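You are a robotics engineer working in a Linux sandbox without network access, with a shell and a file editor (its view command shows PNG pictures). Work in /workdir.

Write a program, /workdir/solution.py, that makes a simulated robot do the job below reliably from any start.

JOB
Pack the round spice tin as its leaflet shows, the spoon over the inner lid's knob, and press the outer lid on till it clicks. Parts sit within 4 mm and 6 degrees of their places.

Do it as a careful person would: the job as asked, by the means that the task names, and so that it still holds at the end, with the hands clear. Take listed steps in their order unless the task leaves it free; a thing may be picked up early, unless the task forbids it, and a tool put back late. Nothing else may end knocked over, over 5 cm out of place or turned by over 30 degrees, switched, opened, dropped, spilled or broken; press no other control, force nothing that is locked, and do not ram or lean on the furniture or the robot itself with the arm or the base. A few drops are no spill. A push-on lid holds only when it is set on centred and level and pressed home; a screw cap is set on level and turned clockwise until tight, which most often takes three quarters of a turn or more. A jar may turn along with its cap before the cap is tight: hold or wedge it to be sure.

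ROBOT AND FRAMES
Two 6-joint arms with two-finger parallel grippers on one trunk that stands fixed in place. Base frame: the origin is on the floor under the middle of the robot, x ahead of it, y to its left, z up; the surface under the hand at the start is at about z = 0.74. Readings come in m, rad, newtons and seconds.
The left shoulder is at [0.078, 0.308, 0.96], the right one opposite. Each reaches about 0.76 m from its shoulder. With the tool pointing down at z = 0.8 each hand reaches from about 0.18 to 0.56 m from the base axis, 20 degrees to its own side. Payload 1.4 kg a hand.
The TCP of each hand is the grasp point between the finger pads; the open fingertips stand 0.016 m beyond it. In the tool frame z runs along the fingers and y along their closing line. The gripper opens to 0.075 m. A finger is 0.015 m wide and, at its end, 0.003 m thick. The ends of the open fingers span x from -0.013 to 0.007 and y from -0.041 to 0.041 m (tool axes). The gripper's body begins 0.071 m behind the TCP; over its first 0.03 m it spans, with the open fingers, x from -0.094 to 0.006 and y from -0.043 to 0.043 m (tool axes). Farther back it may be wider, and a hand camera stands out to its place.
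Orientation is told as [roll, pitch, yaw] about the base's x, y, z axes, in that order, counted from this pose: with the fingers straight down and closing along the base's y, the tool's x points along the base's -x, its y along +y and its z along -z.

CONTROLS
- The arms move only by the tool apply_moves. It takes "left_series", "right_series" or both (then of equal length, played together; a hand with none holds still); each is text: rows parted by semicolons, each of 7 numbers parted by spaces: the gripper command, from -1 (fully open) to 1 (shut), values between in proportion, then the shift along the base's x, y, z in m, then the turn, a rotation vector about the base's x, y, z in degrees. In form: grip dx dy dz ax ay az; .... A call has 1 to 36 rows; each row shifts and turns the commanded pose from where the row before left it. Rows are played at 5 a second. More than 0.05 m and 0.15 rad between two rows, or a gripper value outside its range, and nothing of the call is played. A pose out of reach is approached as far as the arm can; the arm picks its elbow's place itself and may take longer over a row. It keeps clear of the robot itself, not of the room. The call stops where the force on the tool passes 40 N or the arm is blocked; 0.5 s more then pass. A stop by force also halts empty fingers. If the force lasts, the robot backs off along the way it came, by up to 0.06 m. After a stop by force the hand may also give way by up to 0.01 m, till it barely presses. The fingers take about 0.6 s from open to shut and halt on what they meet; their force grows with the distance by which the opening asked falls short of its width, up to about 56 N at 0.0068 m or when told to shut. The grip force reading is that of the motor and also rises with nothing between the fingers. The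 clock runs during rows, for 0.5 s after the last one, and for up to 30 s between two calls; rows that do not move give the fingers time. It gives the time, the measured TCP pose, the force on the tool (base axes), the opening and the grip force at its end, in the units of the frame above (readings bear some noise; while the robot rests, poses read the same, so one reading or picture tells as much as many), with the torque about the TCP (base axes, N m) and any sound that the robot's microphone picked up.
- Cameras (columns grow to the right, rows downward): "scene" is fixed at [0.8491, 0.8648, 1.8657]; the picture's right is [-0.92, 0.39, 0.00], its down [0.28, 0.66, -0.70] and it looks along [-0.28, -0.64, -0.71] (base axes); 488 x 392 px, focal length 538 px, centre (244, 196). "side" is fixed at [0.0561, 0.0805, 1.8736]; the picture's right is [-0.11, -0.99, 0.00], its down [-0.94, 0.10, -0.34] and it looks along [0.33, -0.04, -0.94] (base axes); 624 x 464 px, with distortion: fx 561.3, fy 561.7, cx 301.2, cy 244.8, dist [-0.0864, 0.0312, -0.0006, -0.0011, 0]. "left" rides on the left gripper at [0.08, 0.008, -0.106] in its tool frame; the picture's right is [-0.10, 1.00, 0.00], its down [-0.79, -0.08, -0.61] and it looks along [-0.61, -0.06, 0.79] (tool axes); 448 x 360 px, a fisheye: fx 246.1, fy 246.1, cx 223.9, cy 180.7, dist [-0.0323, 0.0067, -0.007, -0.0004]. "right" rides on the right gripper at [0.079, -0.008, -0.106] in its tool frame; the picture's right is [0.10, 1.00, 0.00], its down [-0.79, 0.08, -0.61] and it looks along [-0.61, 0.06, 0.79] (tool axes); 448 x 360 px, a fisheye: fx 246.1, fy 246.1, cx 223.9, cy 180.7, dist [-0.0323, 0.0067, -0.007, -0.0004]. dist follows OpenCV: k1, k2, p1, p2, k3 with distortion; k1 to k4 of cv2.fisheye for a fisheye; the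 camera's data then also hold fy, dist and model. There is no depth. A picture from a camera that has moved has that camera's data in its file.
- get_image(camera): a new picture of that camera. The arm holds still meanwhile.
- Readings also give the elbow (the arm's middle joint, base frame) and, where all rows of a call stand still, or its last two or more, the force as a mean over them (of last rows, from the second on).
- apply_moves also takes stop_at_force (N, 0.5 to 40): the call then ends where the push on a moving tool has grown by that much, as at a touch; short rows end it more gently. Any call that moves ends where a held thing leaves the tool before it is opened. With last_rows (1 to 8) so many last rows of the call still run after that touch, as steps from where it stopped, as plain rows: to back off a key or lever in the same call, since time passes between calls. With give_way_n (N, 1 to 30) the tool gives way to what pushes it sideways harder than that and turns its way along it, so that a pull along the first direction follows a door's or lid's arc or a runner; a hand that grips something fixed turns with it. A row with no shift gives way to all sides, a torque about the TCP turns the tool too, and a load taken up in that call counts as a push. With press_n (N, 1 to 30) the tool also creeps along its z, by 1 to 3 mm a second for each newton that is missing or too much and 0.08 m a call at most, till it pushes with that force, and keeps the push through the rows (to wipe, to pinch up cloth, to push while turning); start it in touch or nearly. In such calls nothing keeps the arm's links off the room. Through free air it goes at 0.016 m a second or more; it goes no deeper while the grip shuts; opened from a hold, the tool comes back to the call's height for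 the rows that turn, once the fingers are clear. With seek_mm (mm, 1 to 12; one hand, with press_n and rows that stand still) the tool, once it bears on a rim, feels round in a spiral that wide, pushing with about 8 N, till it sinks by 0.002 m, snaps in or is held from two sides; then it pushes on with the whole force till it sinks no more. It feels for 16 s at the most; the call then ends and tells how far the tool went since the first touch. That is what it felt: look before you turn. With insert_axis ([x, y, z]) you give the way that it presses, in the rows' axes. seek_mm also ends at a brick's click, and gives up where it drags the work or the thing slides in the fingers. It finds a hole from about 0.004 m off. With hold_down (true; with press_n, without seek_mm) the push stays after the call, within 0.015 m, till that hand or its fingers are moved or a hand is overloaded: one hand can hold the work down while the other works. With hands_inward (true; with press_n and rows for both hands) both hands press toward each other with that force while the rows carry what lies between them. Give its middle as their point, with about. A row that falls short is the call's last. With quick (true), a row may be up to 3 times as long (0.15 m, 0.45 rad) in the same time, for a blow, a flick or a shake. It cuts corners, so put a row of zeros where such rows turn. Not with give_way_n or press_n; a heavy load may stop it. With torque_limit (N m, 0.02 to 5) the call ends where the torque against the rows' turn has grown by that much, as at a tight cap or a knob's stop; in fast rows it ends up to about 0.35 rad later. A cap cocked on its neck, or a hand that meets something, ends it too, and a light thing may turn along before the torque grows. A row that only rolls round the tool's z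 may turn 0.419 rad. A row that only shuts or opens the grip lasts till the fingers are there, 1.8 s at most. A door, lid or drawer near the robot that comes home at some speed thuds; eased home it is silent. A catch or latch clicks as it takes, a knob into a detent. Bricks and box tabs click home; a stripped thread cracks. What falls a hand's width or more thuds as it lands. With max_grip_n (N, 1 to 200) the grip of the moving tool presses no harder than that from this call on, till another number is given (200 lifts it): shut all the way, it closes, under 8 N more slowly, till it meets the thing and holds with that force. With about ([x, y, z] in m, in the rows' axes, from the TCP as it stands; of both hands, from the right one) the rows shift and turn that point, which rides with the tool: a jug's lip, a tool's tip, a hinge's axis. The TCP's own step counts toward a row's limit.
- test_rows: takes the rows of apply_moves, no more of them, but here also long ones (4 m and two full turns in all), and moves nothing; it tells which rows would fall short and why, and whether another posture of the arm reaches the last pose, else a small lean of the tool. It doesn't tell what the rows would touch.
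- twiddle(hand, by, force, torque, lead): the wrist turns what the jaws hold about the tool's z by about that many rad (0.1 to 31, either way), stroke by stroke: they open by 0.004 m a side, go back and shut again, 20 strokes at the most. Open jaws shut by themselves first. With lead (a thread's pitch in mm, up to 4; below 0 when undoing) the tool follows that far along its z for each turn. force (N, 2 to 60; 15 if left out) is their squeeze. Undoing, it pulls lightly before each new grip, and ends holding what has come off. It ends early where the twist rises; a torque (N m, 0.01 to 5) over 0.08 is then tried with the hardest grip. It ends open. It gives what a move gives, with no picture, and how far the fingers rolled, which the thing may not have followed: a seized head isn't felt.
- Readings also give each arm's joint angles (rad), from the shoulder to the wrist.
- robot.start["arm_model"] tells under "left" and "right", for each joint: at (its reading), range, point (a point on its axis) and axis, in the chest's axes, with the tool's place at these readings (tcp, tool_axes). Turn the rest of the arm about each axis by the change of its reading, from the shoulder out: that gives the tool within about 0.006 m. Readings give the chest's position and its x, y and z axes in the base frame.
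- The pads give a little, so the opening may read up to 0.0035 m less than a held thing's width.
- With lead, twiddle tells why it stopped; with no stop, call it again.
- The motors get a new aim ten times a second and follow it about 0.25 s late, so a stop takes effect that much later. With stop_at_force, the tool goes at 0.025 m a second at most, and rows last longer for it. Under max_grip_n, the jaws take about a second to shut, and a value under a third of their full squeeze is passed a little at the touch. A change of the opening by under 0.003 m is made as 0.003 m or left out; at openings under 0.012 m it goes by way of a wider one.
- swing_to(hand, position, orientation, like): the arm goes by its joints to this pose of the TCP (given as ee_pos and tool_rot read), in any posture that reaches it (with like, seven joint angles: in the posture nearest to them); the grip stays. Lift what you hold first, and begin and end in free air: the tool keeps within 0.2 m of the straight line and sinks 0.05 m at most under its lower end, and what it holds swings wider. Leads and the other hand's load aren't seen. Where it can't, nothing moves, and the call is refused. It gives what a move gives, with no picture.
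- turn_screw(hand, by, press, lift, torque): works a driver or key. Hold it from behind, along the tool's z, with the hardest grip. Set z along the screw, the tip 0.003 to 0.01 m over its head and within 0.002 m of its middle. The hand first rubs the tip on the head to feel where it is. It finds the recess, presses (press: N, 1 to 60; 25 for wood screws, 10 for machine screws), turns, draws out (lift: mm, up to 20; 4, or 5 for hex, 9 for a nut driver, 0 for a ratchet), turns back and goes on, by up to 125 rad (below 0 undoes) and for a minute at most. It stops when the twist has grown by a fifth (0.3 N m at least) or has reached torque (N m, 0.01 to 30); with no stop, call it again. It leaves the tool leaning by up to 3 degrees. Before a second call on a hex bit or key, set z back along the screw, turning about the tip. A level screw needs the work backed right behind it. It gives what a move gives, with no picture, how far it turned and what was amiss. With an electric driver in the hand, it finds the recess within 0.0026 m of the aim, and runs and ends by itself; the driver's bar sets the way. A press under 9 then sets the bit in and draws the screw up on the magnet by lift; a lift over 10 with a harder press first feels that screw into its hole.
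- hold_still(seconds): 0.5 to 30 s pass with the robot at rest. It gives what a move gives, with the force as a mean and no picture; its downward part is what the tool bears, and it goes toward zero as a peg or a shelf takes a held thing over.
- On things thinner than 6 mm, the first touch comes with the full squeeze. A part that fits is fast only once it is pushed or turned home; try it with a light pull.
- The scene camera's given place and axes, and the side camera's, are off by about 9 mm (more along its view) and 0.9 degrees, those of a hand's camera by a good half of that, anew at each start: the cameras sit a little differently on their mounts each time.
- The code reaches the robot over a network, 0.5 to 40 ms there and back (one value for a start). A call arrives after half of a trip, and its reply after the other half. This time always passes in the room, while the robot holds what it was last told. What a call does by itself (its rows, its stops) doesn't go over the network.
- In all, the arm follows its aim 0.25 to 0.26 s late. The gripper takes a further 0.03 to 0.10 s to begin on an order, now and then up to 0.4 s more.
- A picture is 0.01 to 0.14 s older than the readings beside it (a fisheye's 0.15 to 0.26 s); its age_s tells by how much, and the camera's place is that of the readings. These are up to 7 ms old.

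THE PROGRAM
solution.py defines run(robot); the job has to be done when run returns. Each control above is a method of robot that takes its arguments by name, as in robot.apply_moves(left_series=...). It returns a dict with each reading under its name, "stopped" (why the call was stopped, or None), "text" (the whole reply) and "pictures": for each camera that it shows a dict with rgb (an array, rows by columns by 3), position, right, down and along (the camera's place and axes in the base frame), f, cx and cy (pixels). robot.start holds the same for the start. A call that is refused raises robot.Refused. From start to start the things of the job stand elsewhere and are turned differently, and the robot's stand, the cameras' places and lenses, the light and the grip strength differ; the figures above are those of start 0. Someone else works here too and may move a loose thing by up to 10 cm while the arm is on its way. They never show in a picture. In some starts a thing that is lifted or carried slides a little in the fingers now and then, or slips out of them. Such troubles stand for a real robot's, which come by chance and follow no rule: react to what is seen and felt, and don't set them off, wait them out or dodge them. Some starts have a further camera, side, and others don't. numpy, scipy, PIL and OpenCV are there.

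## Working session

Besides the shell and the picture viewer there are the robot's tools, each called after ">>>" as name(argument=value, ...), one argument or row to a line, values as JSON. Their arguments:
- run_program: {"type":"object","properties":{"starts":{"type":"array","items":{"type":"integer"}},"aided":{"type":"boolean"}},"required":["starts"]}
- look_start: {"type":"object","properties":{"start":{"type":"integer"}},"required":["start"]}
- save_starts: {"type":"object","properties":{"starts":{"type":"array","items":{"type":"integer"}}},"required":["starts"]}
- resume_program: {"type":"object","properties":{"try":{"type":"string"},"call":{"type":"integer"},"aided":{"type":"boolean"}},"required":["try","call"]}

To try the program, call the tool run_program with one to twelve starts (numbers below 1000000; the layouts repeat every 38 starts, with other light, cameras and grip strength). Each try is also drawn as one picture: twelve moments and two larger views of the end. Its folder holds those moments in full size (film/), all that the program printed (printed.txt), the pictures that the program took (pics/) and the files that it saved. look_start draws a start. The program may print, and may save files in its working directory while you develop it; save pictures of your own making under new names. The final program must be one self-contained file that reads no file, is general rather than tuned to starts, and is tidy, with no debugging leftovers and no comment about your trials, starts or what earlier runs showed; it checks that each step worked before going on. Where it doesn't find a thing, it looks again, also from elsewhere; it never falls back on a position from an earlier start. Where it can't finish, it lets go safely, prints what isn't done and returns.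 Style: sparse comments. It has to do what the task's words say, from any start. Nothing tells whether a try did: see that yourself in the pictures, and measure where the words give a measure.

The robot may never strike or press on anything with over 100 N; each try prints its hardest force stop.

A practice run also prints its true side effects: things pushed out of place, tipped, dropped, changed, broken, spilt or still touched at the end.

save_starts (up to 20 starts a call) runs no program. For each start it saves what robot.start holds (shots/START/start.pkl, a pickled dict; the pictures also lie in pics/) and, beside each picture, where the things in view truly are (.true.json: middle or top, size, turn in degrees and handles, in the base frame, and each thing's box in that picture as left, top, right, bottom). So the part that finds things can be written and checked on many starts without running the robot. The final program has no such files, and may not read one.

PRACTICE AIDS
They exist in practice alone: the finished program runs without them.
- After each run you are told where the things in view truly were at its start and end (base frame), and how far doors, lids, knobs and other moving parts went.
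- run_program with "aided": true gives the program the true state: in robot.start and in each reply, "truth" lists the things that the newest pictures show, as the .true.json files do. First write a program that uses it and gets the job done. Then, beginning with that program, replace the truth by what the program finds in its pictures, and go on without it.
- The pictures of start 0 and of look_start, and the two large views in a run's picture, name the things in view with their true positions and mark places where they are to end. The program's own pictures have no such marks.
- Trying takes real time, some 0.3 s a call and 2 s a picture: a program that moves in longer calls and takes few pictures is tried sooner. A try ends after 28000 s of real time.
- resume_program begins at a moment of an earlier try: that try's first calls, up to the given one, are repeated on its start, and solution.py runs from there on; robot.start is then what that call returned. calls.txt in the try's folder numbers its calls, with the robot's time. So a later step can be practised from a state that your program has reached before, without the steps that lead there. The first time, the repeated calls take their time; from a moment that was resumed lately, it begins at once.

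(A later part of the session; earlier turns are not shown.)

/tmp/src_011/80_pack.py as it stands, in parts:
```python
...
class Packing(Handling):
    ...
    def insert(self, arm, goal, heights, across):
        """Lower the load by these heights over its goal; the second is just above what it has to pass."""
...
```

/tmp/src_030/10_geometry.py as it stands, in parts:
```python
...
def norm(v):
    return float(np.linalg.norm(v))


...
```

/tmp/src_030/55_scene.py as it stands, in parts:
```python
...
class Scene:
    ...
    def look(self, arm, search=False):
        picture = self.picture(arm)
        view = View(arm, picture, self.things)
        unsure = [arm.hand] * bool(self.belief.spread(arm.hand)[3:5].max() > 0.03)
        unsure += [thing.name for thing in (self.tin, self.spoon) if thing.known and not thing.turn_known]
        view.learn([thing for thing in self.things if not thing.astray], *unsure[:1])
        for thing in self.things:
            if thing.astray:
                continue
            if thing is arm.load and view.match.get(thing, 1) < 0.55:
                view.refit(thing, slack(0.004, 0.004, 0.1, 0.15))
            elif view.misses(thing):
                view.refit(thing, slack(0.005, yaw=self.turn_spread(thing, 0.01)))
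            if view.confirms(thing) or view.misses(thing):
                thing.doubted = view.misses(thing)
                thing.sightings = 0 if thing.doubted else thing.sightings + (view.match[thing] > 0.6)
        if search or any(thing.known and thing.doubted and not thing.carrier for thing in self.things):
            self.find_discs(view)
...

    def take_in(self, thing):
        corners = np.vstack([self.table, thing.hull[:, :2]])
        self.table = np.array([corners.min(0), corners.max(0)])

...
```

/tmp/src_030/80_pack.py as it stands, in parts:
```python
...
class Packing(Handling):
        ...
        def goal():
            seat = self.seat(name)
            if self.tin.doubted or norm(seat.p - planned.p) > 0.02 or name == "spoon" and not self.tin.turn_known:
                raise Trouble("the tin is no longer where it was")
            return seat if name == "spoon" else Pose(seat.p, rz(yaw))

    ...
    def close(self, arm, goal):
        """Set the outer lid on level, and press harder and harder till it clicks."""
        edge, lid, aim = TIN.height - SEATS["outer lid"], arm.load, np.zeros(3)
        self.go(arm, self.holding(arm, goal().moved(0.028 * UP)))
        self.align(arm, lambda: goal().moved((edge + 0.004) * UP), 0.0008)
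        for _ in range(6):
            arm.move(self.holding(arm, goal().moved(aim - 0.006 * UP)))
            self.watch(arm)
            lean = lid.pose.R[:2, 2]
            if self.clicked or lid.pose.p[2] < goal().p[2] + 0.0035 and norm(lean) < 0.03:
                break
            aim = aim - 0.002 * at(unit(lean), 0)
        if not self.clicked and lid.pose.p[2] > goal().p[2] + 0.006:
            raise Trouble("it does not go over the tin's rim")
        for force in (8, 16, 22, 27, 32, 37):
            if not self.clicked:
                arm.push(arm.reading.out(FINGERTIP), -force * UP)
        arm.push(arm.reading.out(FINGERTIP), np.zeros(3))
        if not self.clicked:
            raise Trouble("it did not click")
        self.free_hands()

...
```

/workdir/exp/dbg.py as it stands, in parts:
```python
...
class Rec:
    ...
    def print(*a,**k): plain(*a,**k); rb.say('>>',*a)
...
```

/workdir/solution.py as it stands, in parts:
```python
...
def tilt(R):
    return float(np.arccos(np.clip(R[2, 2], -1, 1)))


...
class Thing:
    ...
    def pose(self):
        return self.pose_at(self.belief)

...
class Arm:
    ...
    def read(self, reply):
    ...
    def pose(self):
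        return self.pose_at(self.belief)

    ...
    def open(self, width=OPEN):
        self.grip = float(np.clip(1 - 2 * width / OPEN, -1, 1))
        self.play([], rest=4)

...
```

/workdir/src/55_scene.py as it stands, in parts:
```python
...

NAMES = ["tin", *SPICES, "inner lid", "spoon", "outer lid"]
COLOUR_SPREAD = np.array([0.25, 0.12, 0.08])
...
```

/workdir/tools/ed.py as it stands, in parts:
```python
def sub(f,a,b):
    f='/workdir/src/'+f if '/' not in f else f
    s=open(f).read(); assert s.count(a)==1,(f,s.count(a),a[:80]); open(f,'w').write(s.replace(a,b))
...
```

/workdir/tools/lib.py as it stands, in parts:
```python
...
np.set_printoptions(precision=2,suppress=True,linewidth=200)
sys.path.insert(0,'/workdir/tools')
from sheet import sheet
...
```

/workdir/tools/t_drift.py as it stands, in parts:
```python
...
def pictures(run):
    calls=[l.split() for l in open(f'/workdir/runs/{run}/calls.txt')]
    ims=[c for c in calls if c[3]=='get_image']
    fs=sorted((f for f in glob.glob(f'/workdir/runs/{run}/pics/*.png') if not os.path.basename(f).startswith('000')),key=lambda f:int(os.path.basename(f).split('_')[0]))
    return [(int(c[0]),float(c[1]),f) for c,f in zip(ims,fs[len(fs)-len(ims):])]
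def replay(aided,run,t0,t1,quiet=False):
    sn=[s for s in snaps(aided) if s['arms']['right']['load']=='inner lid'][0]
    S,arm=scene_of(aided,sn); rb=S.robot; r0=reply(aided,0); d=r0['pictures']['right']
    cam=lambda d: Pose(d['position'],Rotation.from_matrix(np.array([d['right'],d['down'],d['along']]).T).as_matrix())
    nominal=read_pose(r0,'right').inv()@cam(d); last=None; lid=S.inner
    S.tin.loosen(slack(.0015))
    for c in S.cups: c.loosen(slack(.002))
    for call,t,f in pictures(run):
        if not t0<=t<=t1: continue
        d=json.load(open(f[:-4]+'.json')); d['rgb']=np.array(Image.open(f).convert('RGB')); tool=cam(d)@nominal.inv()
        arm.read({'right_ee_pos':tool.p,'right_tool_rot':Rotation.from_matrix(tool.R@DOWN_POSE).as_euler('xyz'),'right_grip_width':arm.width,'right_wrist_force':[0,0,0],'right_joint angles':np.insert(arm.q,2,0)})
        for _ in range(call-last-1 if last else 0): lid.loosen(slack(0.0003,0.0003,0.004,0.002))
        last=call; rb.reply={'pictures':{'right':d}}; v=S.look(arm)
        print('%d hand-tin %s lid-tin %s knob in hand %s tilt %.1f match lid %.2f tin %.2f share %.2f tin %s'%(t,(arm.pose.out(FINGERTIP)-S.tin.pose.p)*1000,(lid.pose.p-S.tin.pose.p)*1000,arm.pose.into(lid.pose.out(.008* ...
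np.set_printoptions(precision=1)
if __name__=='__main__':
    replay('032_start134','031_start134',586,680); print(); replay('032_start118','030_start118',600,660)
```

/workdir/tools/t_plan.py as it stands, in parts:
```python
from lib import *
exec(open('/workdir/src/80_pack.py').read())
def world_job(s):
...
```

```bash
cd /workdir; export OMP_NUM_THREADS=1 OPENBLAS_NUM_THREADS=1; python3 - <<'E'
import sys; sys.path.insert(0,'tools')
from ed import *
f='src/55_scene.py'
sub(f,'''            if thing.astray:
                continue
            if thing is arm.load and''','''            if thing.astray or self.covering(thing):
                continue
            if thing is arm.load and''')
sub(f,'''    def take_in(self, thing):''','''    def covering(self, thing):
        """It is the inner lid, held right over the tin, whose rim could be taken for its edge."""
        held = thing is self.inner and isinstance(thing.carrier, Arm)
        return held and self.tin.known and norm(thing.xy - self.tin.xy) < 0.02

    def take_in(self, thing):''')
E
cd tools; cat > /tmp/t1.py <<'E'
import sys; sys.path.insert(0,'/workdir/tools')
from t_drift import *
replay('032_start134','031_start134',595,622); print(); replay('032_start118','030_start118',608,642); print(); replay('032_start118','030_start118',724,790); print()
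for c,t,f in pictures('030_start116'):
    if 520<t<700: print(int(t),end=' ')
E
python3 /tmp/t1.py | cut -c1-140; grep -n "" /workdir/runs/032_start118/trace.txt | awk '/NUDGE coriander/{p=1} p' | grep -v " mv " | cut -d: -f2- | head -50 | cut -c1-130
```

```text
596 hand-tin [ 1.7 -2.2 73.4] lid-tin [ 0.  -2.4 65.1] knob in hand [ 3.6  0.3 16.3] tilt 0.2 match lid 0.80 tin 0.88 share 0.35 tin [ 462.5
602 hand-tin [ 0.   0.6 67.7] lid-tin [-1.8  0.3 59.6] knob in hand [ 3.9  0.1 16. ] tilt 0.3 match lid 0.82 tin 0.76 share 0.33 tin [ 462. 
604 hand-tin [ 1.7  0.8 69.1] lid-tin [-0.1  0.4 61. ] knob in hand [ 3.8  0.1 16.1] tilt 0.2 match lid 0.79 tin 0.96 share 0.32 tin [ 462. 
607 hand-tin [ 1.8  1.2 69.5] lid-tin [ 0.5  0.9 61.4] knob in hand [ 3.4  0.  16.2] tilt 0.2 match lid 0.49 tin 0.91 share 0.31 tin [ 461.9
614 hand-tin [ 6.3  3.6 69.5] lid-tin [ 4.8  3.2 61.3] knob in hand [ 2.9  0.1 16.3] tilt 4.5 match lid 0.58 tin 0.80 share 0.34 tin [ 461.8
621 hand-tin [12.3  7.5 69.4] lid-tin [10.4  6.9 61.3] knob in hand [ 2.9  0.1 16.3] tilt 8.0 match lid 0.36 tin 0.51 share 0.48 tin [ 461.5

609 hand-tin [-3.1 -0.4 71.1] lid-tin [-4.2 -1.7 63.8] knob in hand [ 4.  -0.4 15. ] tilt 3.2 match lid 0.66 tin 0.84 share 0.35 tin [383.2 
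612 hand-tin [-2.7 -0.5 66.3] lid-tin [-4.7 -1.7 59.5] knob in hand [ 4.5  0.2 14.5] tilt 2.3 match lid 0.89 tin 0.43 share 0.30 tin [383.2 
617 hand-tin [-1.9 -0.5 67.1] lid-tin [-4.6 -1.9 60.5] knob in hand [ 5.1  0.5 14.2] tilt 2.4 match lid 0.82 tin 0.00 share 0.06 tin [383.2 
620 hand-tin [-2.5  0.5 69.3] lid-tin [-4.8 -1.3 63.1] knob in hand [ 5.2 -0.1 13.7] tilt 3.4 match lid 0.72 tin 0.19 share 0.11 tin [383.2 
627 hand-tin [ 3.2  2.8 68.3] lid-tin [ 0.7  1.  62.5] knob in hand [ 4.9  0.  13.6] tilt 0.5 match lid 0.50 tin 0.61 share 0.26 tin [382.9 
634 hand-tin [ 7.3  7.2 67. ] lid-tin [ 4.5  5.2 61.4] knob in hand [ 4.9  0.  13.6] tilt 3.8 match lid 0.17 tin 0.65 share 0.31 tin [382.6 
639 hand-tin [11.7  9.2 64.4] lid-tin [ 8.5  6.8 59.2] knob in hand [ 4.9  0.  13.6] tilt 10.6 match lid 0.16 tin 0.51 share 0.49 tin [382.4
641 hand-tin [11.2 10.5 63.5] lid-tin [ 8.   8.1 58.3] knob in hand [ 4.9  0.  13.6] tilt 10.4 match lid 0.20 tin 0.30 share 0.54 tin [382.5

725 hand-tin [ -99.5 -189.3   80.3] lid-tin [ -98.8 -187.9   74.2] knob in hand [ 0.4  0.4 14.4] tilt 1.1 match lid 0.96 tin -1.00 share 0.0
731 hand-tin [55.5 38.8 85.3] lid-tin [56.5 39.9 79.1] knob in hand [ 0.4  0.4 14.4] tilt 0.3 match lid 0.73 tin 0.97 share 0.24 tin [382.3 
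734 hand-tin [-2.8 -1.9 70.1] lid-tin [-2.1 -0.9 63.9] knob in hand [ 0.6  0.5 14.4] tilt 0.4 match lid 0.71 tin 0.88 share 0.24 tin [382.3 
737 hand-tin [-2.1 -0.9 68. ] lid-tin [-1.6 -0.  61.9] knob in hand [ 0.9  0.4 14.3] tilt 0.1 match lid 0.64 tin 0.81 share 0.31 tin [382.2 
744 hand-tin [-0.3  0.3 66.5] lid-tin [ 0.1  1.1 60.5] knob in hand [ 1.   0.5 14.2] tilt 0.5 match lid 0.61 tin 0.78 share 0.39 tin [382.1 
750 hand-tin [-2.4 -0.8 66.5] lid-tin [-2.1 -0.2 60.5] knob in hand [ 1.2  0.3 14.1] tilt 0.1 match lid 0.62 tin 0.93 share 0.31 tin [382.1 
753 hand-tin [-0.5 -0.7 66.2] lid-tin [-0.3 -0.2 60.2] knob in hand [ 1.2  0.3 14.1] tilt 0.2 match lid 0.41 tin 0.98 share 0.36 tin [382.1 
760 hand-tin [ 4.   2.7 66.7] lid-tin [ 5.   3.6 61.2] knob in hand [ 0.1  0.2 13.7] tilt 3.2 match lid 0.64 tin 0.68 share 0.36 tin [382.1 
766 hand-tin [ 8.1  5.4 67.2] lid-tin [ 8.8  6.1 61.6] knob in hand [ 0.1  0.2 13.7] tilt 6.7 match lid 0.39 tin 0.55 share 0.39 tin [382.  
775 hand-tin [13.5  6.2 66.6] lid-tin [13.7  6.8 61. ] knob in hand [ 0.1  0.2 13.7] tilt 12.1 match lid 0.14 tin 0.42 share 0.46 tin [382. 
780 hand-tin [11.8  5.2 65.8] lid-tin [12.   5.8 60.1] knob in hand [ 0.1  0.2 13.7] tilt 12.3 match lid 0.21 tin 0.42 share 0.48 tin [382. 
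788 hand-tin [13.5  6.  65.4] lid-tin [13.6  6.5 59.8] knob in hand [ 0.1  0.2 13.7] tilt 12.4 match lid 0.21 tin 0.44 share 0.50 tin [382. 

534 537 546 550 554 557 561 565 569 576 584 586 593 600 603 608 614 621 637 641 647 653 656 663 678 685 688 698 
303 NUDGE coriander [  3.6  -3.2  -0.3]
306 r check<nudge<nudge      coria est[ 29.3  51.5   4.2] m0.88/0.82 err[  0.3   0.5   0.2] t0 F[  1.7   1.3  -1.1] w21.6 0.2s 
314 r nudge<nudge<tidy       coria est[ 34.0  48.8   4.2] m0.90/0.93 err[  0.0   0.8   0.2] t0 F[  0.1   0.1  -0.4] w21.5 0.2s 
314 NUDGE cumin [  3.6   0.4  -0.4]
317 r check<nudge<nudge      cumin est[ 54.2  -4.8   4.3] m0.85/0.53 err[  0.2   0.2   0.3] t0 F[ -1.3  -1.3   0.1] w21.5 0.2s 
328 r nudge<nudge<tidy       cumin est[ 59.7  -1.9   4.3] m0.83/0.70 err[ -0.3   0.1   0.3] t0 F[  0.5   0.2  -0.1] w23.7 0.7s 
328 NUDGE cumin [ -1.9  -2.4  -0.3]
331 r check<nudge<nudge      cumin est[ 59.8  -1.9   4.3] m0.75/0.76 err[ -0.2   0.1   0.3] t0 F[ -1.9  -1.7  -0.6] w23.7 0.2s 
341 r nudge<nudge<tidy       cumin est[ 59.6  -4.0   4.3] m0.84/0.64 err[  1.6  -1.0   0.3] t0 F[  0.4   0.0  -1.2] w22.3 0.7s 
341 NUDGE fenugreek [ -1.0   3.0  -0.0]
344 r check<nudge<nudge      fenug est[ 25.9 -55.3   4.0] m0.82/0.64 err[  1.9  -1.3   0.0] t0 F[  2.1   0.7  -0.5] w22.3 0.2s 
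356 r nudge<nudge<tidy       fenug est[ 25.8 -51.5   4.0] m0.83/0.58 err[  1.8  -1.5   0.0] t0 F[  0.1  -0.5   0.4] w22.1 0.5s 
356 NUDGE turmeric [ -2.7  -0.7  -0.1]
359 r check<nudge<nudge      turme est[-54.9   5.3   4.1] m0.50/0.47 err[  1.1  -1.7   0.1] t0 F[  1.3   1.1  -0.8] w22.1 0.6s 
367 r nudge<nudge<tidy       turme est[-56.2   6.4   4.0] m0.86/0.90 err[  2.8  -1.6  -0.0] t0 F[ -0.3  -0.1  -1.0] w22.3 0.5s 
367 PLAN inner lid right cost 1.5 pitch 8 turned -32 yaw 36 x 0.000 spot None
370 r check<take<fetch       inner est[-85.3 -284.4   0.9] m1.00/-1.00 err[ -0.3  -1.4   0.9] t0 F[ -0.1   0.4   0.5] w42.3 0.1s 
372 r check<take<fetch       inner est[-85.4 -284.4   0.9] m0.99/-1.00 err[ -0.4  -1.4   0.9] t0 F[  0.1   0.9   1.2] w42.3 0.1s 
376 !! stopped in row 7 (right hand): the held thing left the tool; the commanded pose is now the measured one ['stopped in row 7 
376 >> inner lid: it slipped from the fingers
381 r look_from<inspect<sear inner est[-85.1 -287.1   1.0] m0.99/0.88 err[ -0.1  -1.1   1.0] t0 F[ -2.1  -0.5  -0.1] w75.0 0.6s 
383 r look_from<inspect<sear inner est[-84.7 -287.0   1.0] m0.97/0.76 err[  0.3  -1.0   1.0] t0 F[  1.2   0.6  -0.1] w75.0 0.4s 
383 NUDGE salt [ -2.3   0.2  -0.4]
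386 r check<nudge<nudge      salt  est[  2.2  -0.1   4.4] m0.82/0.90 err[  2.2  -1.1   0.4] t0 F[ -2.5  -1.3  -0.9] w22.1 0.4s 
398 r nudge<nudge<tidy       salt  est[  3.4  -0.7   4.4] m0.72/0.49 err[  1.4  -0.7   0.4] t0 F[  0.0   0.3  -0.5] w21.6 0.3s 
398 NUDGE salt [ -3.4   0.7  -0.4]
401 r check<nudge<nudge      salt  est[  3.5  -0.7   4.4] m0.65/0.89 err[  1.5  -0.7   0.4] t0 F[ -1.4  -1.4   0.7] w21.6 0.4s 
412 r nudge<nudge<tidy       salt  est[  4.0   1.4   4.4] m0.76/0.69 err[  2.0   0.4   0.4] t0 F[ -0.6  -0.4  -1.4] w21.7 0.5s 
412 NUDGE salt [ -4.0  -1.4  -0.4]
415 r check<nudge<nudge      salt  est[  4.1   1.3   4.4] m0.72/0.67 err[  2.1   0.3   0.4] t0 F[ -1.5  -1.8   0.6] w21.7 0.5s 
427 r nudge<nudge<tidy       salt  est[  1.2  -0.0   4.4] m0.71/0.67 err[  1.2  -0.0   0.4] t0 F[ -0.7   0.7  -1.1] w21.9 0.3s 
427 NUDGE cumin [ -2.9  -2.6   0.0]
430 r check<nudge<nudge      cumin est[ 60.6  -3.2   3.9] m0.87/0.51 err[  1.6  -0.2  -0.1] t0 F[ -1.8  -1.0  -0.7] w21.9 0.5s 
438 r nudge<nudge<tidy       cumin est[ 59.5  -5.2   3.9] m0.76/0.52 err[  1.5  -1.2  -0.1] t0 F[  0.4   0.2  -1.0] w21.9 0.5s 
438 NUDGE coriander [ -0.0  -2.6   0.0]
441 r check<nudge<nudge      coria est[ 34.3  49.2   4.0] m0.79/0.57 err[  1.3  -0.8  -0.0] t0 F[  2.0   1.3   0.3] w21.9 0.2s 
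450 r nudge<nudge<tidy       coria est[ 35.8  47.5   4.0] m0.85/0.53 err[  1.8  -0.5  -0.0] t0 F[  0.3  -0.4  -0.6] w21.6 0.2s 
450 PLAN inner lid right cost 1.6 pitch 0 turned -13 yaw 35 x 0.000 spot None
453 r check<take<fetch       inner est[-86.0 -286.0   1.1] m1.00/0.88 err[  1.0  -2.0   1.1] t0 F[  0.8   0.1   0.1] w41.5 0.1s 
455 r check<take<fetch       inner est[-86.1 -286.0   1.2] m1.00/0.72 err[  0.9  -2.0   1.2] t0 F[ -0.1  -0.2   0.6] w41.5 0.1s 
459 r take<fetch             inner est[-84.2 -285.0  73.4] m0.77/0.92 tilt0.7 err[  0.8  -2.0   2.4] t0 F[  0.1  -0.2  -1.9] w14.9
461 r sight_tin              inner est[ 39.7  30.0  79.5] m0.80/0.15 tilt0.7 err[  0.7  -2.0   3.5] t1 F[ -2.4  -1.9  -1.6] w14.9 
463 r sight_tin              inner est[-36.8  95.7  81.3] m0.78/0.94 tilt0.4 err[  0.2  -1.3   3.3] t1 F[  1.4   2.5  -1.3] w14.9 
465 r                        inner est[ -1.3  -4.2  63.1] m0.82/0.79 tilt0.4 err[ -1.3  -2.2   3.1] t0 F[ -0.2   0.3  -0.7] w14.9 
470 r align<pass_edge        inner est[ -0.9  -0.9  60.7] m0.70/0.58 tilt0.5 err[  0.1  -1.9   2.7] t0 F[ -0.8  -0.4  -0.6] w14.9 
475 r align<pass_edge        inner est[  0.6   2.8  63.4] m0.66/0.73 tilt0.2 err[ -0.4  -1.2   4.4] t1 F[  2.4   0.9  -2.0] w14.9 
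480 r align<pass_edge        inner est[  0.2   1.0  60.5] m0.63/0.78 tilt0.3 err[ -0.8  -1.0   4.5] t0 F[  0.3   1.1  -1.1] w14.9 
487 r release                inner est[ -0.0  -0.1  47.5] m0.92/0.81 err[ -0.0  -0.1   1.5] t0 F[ -1.0   0.0  -1.0] w26.8 0.1s 
487 PLAN spoon right cost 18.9 pitch -20 turned 180 yaw -94 x 0.000 spot [ 0.33203147 -0.29257514  0.74      ]
490 r check<take<fetch       spoon est[-175.0 -17.5   1.2] m0.94/0.82 err[  0.2  -1.4   1.2] t0 yaw0.4 F[  0.1  -0.3   1.2] w46.8 
```

```bash
cd /workdir/tools; export OMP_NUM_THREADS=1 OPENBLAS_NUM_THREADS=1; sed -i "s/def replay(aided,run,t0,t1,quiet=False)/def replay(aided,run,t0,t1,name='inner lid')/; s/\['load'\]=='inner lid'\]\[0\]/['load']==name][0]/; s/lid=S.inner\$/lid=S.named(name)/; s/lid.pose.out(.008\*UP)/lid.pose.out(lid.shape.grips[0].point)/" t_drift.py; cat > /tmp/t1.py <<'E'
import sys; sys.path.insert(0,'/workdir/tools')
from t_drift import *
print([int(t) for c,t,f in pictures('029_start110') if 595<t<690])
replay('032_start110','029_start110',618,660,'outer lid')
E
python3 /tmp/t1.py | cut -c1-160; grep -n "" /workdir/runs/032_start110/trace.txt | awk '/PLAN outer/{p=1} p' | grep -v " mv " | cut -d: -f2- | head -24 | cut -c1-130
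```

```text
[596, 603, 608, 610, 620, 624, 633, 639, 645, 647, 649, 651, 653, 656, 658, 677, 680]
620 hand-tin [ 135.3 -254.3   98.7] lid-tin [ 133.8 -254.5   64.7] knob in hand [ 1.4 -0.3 14.1] tilt 2.1 match lid 0.93 tin -1.00 share 0.00 tin [458.4 -94.6]
624 hand-tin [ 57.1  31.1 106.4] lid-tin [56.3 30.7 72.3] knob in hand [ 1.3  0.  14.2] tilt 1.2 match lid 0.62 tin 0.12 share 0.11 tin [457.9 -94.4]
633 hand-tin [-5.  -2.  92.2] lid-tin [-5.6 -2.5 58. ] knob in hand [ 1.5 -0.1 14.2] tilt 0.9 match lid 0.92 tin -1.00 share 0.00 tin [457.9 -94.4]
639 hand-tin [-3.7 -1.7 93.6] lid-tin [-4.5 -2.3 59.4] knob in hand [ 1.6 -0.1 14.3] tilt 0.9 match lid 0.92 tin -1.00 share 0.00 tin [457.9 -94.4]
645 hand-tin [ 2.7  2.3 95.5] lid-tin [ 2.4  2.2 61.1] knob in hand [ 1.8  0.1 14.3] tilt 0.5 match lid 0.73 tin -1.00 share 0.00 tin [457.9 -94.4]
647 hand-tin [ 6.7  4.1 89. ] lid-tin [ 4.4  3.1 54.3] knob in hand [ 2.4  0.2 14.4] tilt 2.1 match lid 0.87 tin 0.58 share 0.08 tin [458.  -94.3]
649 hand-tin [ 6.3  2.7 90.4] lid-tin [ 4.6  2.1 55.7] knob in hand [ 2.5  0.2 14.3] tilt 0.9 match lid 0.84 tin 0.58 share 0.06 tin [458.2 -94.3]
651 hand-tin [ 7.4  2.9 90.6] lid-tin [ 5.7  2.2 55.9] knob in hand [ 2.4  0.3 14.2] tilt 0.7 match lid 0.90 tin 0.50 share 0.09 tin [458.1 -94.3]
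653 hand-tin [ 6.4  3.2 91.2] lid-tin [ 4.9  2.5 56.4] knob in hand [ 2.5  0.2 14.1] tilt 0.3 match lid 0.86 tin 0.85 share 0.09 tin [458.2 -94.4]
656 hand-tin [ 9.2  4.6 85.4] lid-tin [ 3.2  1.5 51.1] knob in hand [ 2.5  0.1 13.8] tilt 7.9 match lid 0.74 tin 0.52 share 0.16 tin [458.1 -94.5]
658 hand-tin [ 9.3  4.4 85.2] lid-tin [ 3.2  1.4 50.8] knob in hand [ 2.5  0.2 13.8] tilt 8.0 match lid 0.76 tin 0.50 share 0.04 tin [458.2 -94.6]
383 PLAN outer lid right cost 2.2 pitch 20 turned -6 yaw 27 x 0.000 spot None
386 r check<take<fetch       outer est[140.9 -264.5   0.4] m0.82/-1.00 err[ -0.1  -0.5   0.4] t0 F[ -3.8   0.3  -0.1] w58.1 0.1s 
388 r check<take<fetch       outer est[140.8 -264.5   0.4] m0.96/-1.00 err[ -0.2  -0.5   0.4] t0 F[  0.3   0.0   0.9] w58.1 0.1s 
392 r take<fetch             outer est[135.2 -254.0  62.4] m0.80/-1.00 tilt2.0 err[ -0.8  -0.0   5.4] t2 F[ -0.4   0.0  -2.4] w30.
394 r sight_tin              outer est[ 58.3  32.5  72.7] m0.58/0.44 tilt1.2 err[  0.3   0.5   2.7] t1 F[ -0.2   1.5  -1.0] w30.8 
396 r sight_tin              outer est[ 43.4  20.3  75.7] m0.66/0.89 tilt1.0 err[  0.4   0.3   3.7] t1 F[  1.7   1.7  -2.0] w30.8 
402 r align<close            outer est[  1.0  -0.6  61.3] m0.92/-1.00 tilt0.5 err[  1.0   0.4   3.3] t1 F[ -1.7  -0.6  -0.5] w30.8
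407 r align<close            outer est[  1.8   0.9  61.0] m0.92/-1.00 tilt0.4 err[ -0.2   0.9   3.0] t1 F[ -0.7  -0.6  -2.4] w30.8
412 r align<close            outer est[  1.7   0.3  60.4] m0.93/-1.00 tilt0.3 err[ -0.3   0.3   2.4] t1 F[  0.0  -0.7  -1.6] w30.8
414 r close                  outer est[  2.4   1.0  52.2] m0.92/-1.00 tilt3.1 err[ -0.6  -0.0   6.2] t3 F[ -0.3  -0.2   6.3] w30.8
416 r close                  outer est[  0.0   0.6  47.8] m0.73/-1.00 tilt0.8 err[  0.0   0.6   2.8] t1 F[  2.1   0.5   1.1] w30.8
417   push [ -0.0  -0.0  -8.0] F [  2.3   0.2   7.1] moved [ -0.9  -0.8  -2.2]
418   push [ -0.0  -0.0 -16.0] F [  0.3  -0.2  17.3] moved [ -1.9  -1.0  -2.5]
419 !! None ['heard: snap']
419   push [ -0.0  -0.0 -22.0] F [  0.4   1.0  20.5] moved [ -2.4  -1.5  -3.7]
420   push [  0.0   0.0   0.0] F [ -1.1   0.3   0.6] moved [  4.7   2.7   5.8]
423 r release<free_hands<clo outer est[  0.9   0.3  45.4] m0.91/-1.00 err[  0.9   0.3   0.4] t0 F[ -0.5   0.4  -2.1] w50.9 0.1s 
424 >> ERR inn 1.0 out 0.0 spo 1.6 sal 1.0 fen 0.9 chi 1.1 tur 0.7 pep 0.5 cor 1.4 cum 0.7 spoonyaw 0.4 z 46 49 45
424 >> tin moved 0 nudges 4 calls 425 pics 129 t 775 cpu 73 MB 276
```

```bash
cd /workdir; python3 - <<'E'
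import glob,re
R=[]
for f in sorted(glob.glob('runs/0[123]*/trace.txt')):
    if f[5:8]<'014': continue
    L=open(f).read().split('\n'); last=None
    for i,l in enumerate(L):
        if re.search(r' r close ',l) and 'tilt' in l: last=l
        if 'push [' in l and last:
            R.append((float(re.search(r'tilt([\d.]+)',last).group(1)),any('snap' in x for x in L[i-1:i+12]),f[5:-10])); last=None
R.sort(reverse=True); print(len(R),R[:10],[r for r in R if not r[1]])
E
python3 - <<'E'
import sys; sys.path.insert(0,'/workdir/tools')
from ed import *
f='src/80_pack.py'
sub(f,'''        if not self.clicked and lid.pose.p[2] > goal().p[2] + 0.006:''','''        if not self.clicked and (lid.pose.p[2] > goal().p[2] + 0.006 or tilt(lid.pose.R) > 0.09):''')
E
python3 tools/build.py; diff /tmp/solution_030.py solution.py; awk 'length>120' solution.py
```

```text
75 [(2.7, False, '023_start52'), (1.7, False, '023_start52'), (0.8, True, '032_start110'), (0.7, True, '014_start3'), (0.5, True, '028_start88'), (0.5, True, '026_start79'), (0.5, True, '025_start74'), (0.5, True, '021_start63'), (0.5, True, '020_start3'), (0.5, True, '020_start29')] [(2.7, False, '023_start52'), (1.7, False, '023_start52'), (0.3, False, '026_start80'), (0.2, False, '028_start89'), (0.2, False, '017_start1'), (0.1, False, '032_start118'), (0.1, False, '025_start57'), (0.1, False, '025_start45'), (0.1, False, '023_start54'), (0.1, False, '021_start37'), (0.1, False, '021_start13'), (0.1, False, '020_start27')]
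1164c1164
<             if thing.astray:
---
>             if thing.astray or self.covering(thing):
1190a1191,1195
>     def covering(self, thing):
>         """It is the inner lid, held right over the tin, whose rim could be taken for its edge."""
>         held = thing is self.inner and isinstance(thing.carrier, Arm)
>         return held and self.tin.known and norm(thing.xy - self.tin.xy) < 0.02
> 
2072c2077
<         if not self.clicked and lid.pose.p[2] > goal().p[2] + 0.006:
---
>         if not self.clicked and (lid.pose.p[2] > goal().p[2] + 0.006 or tilt(lid.pose.R) > 0.09):
```

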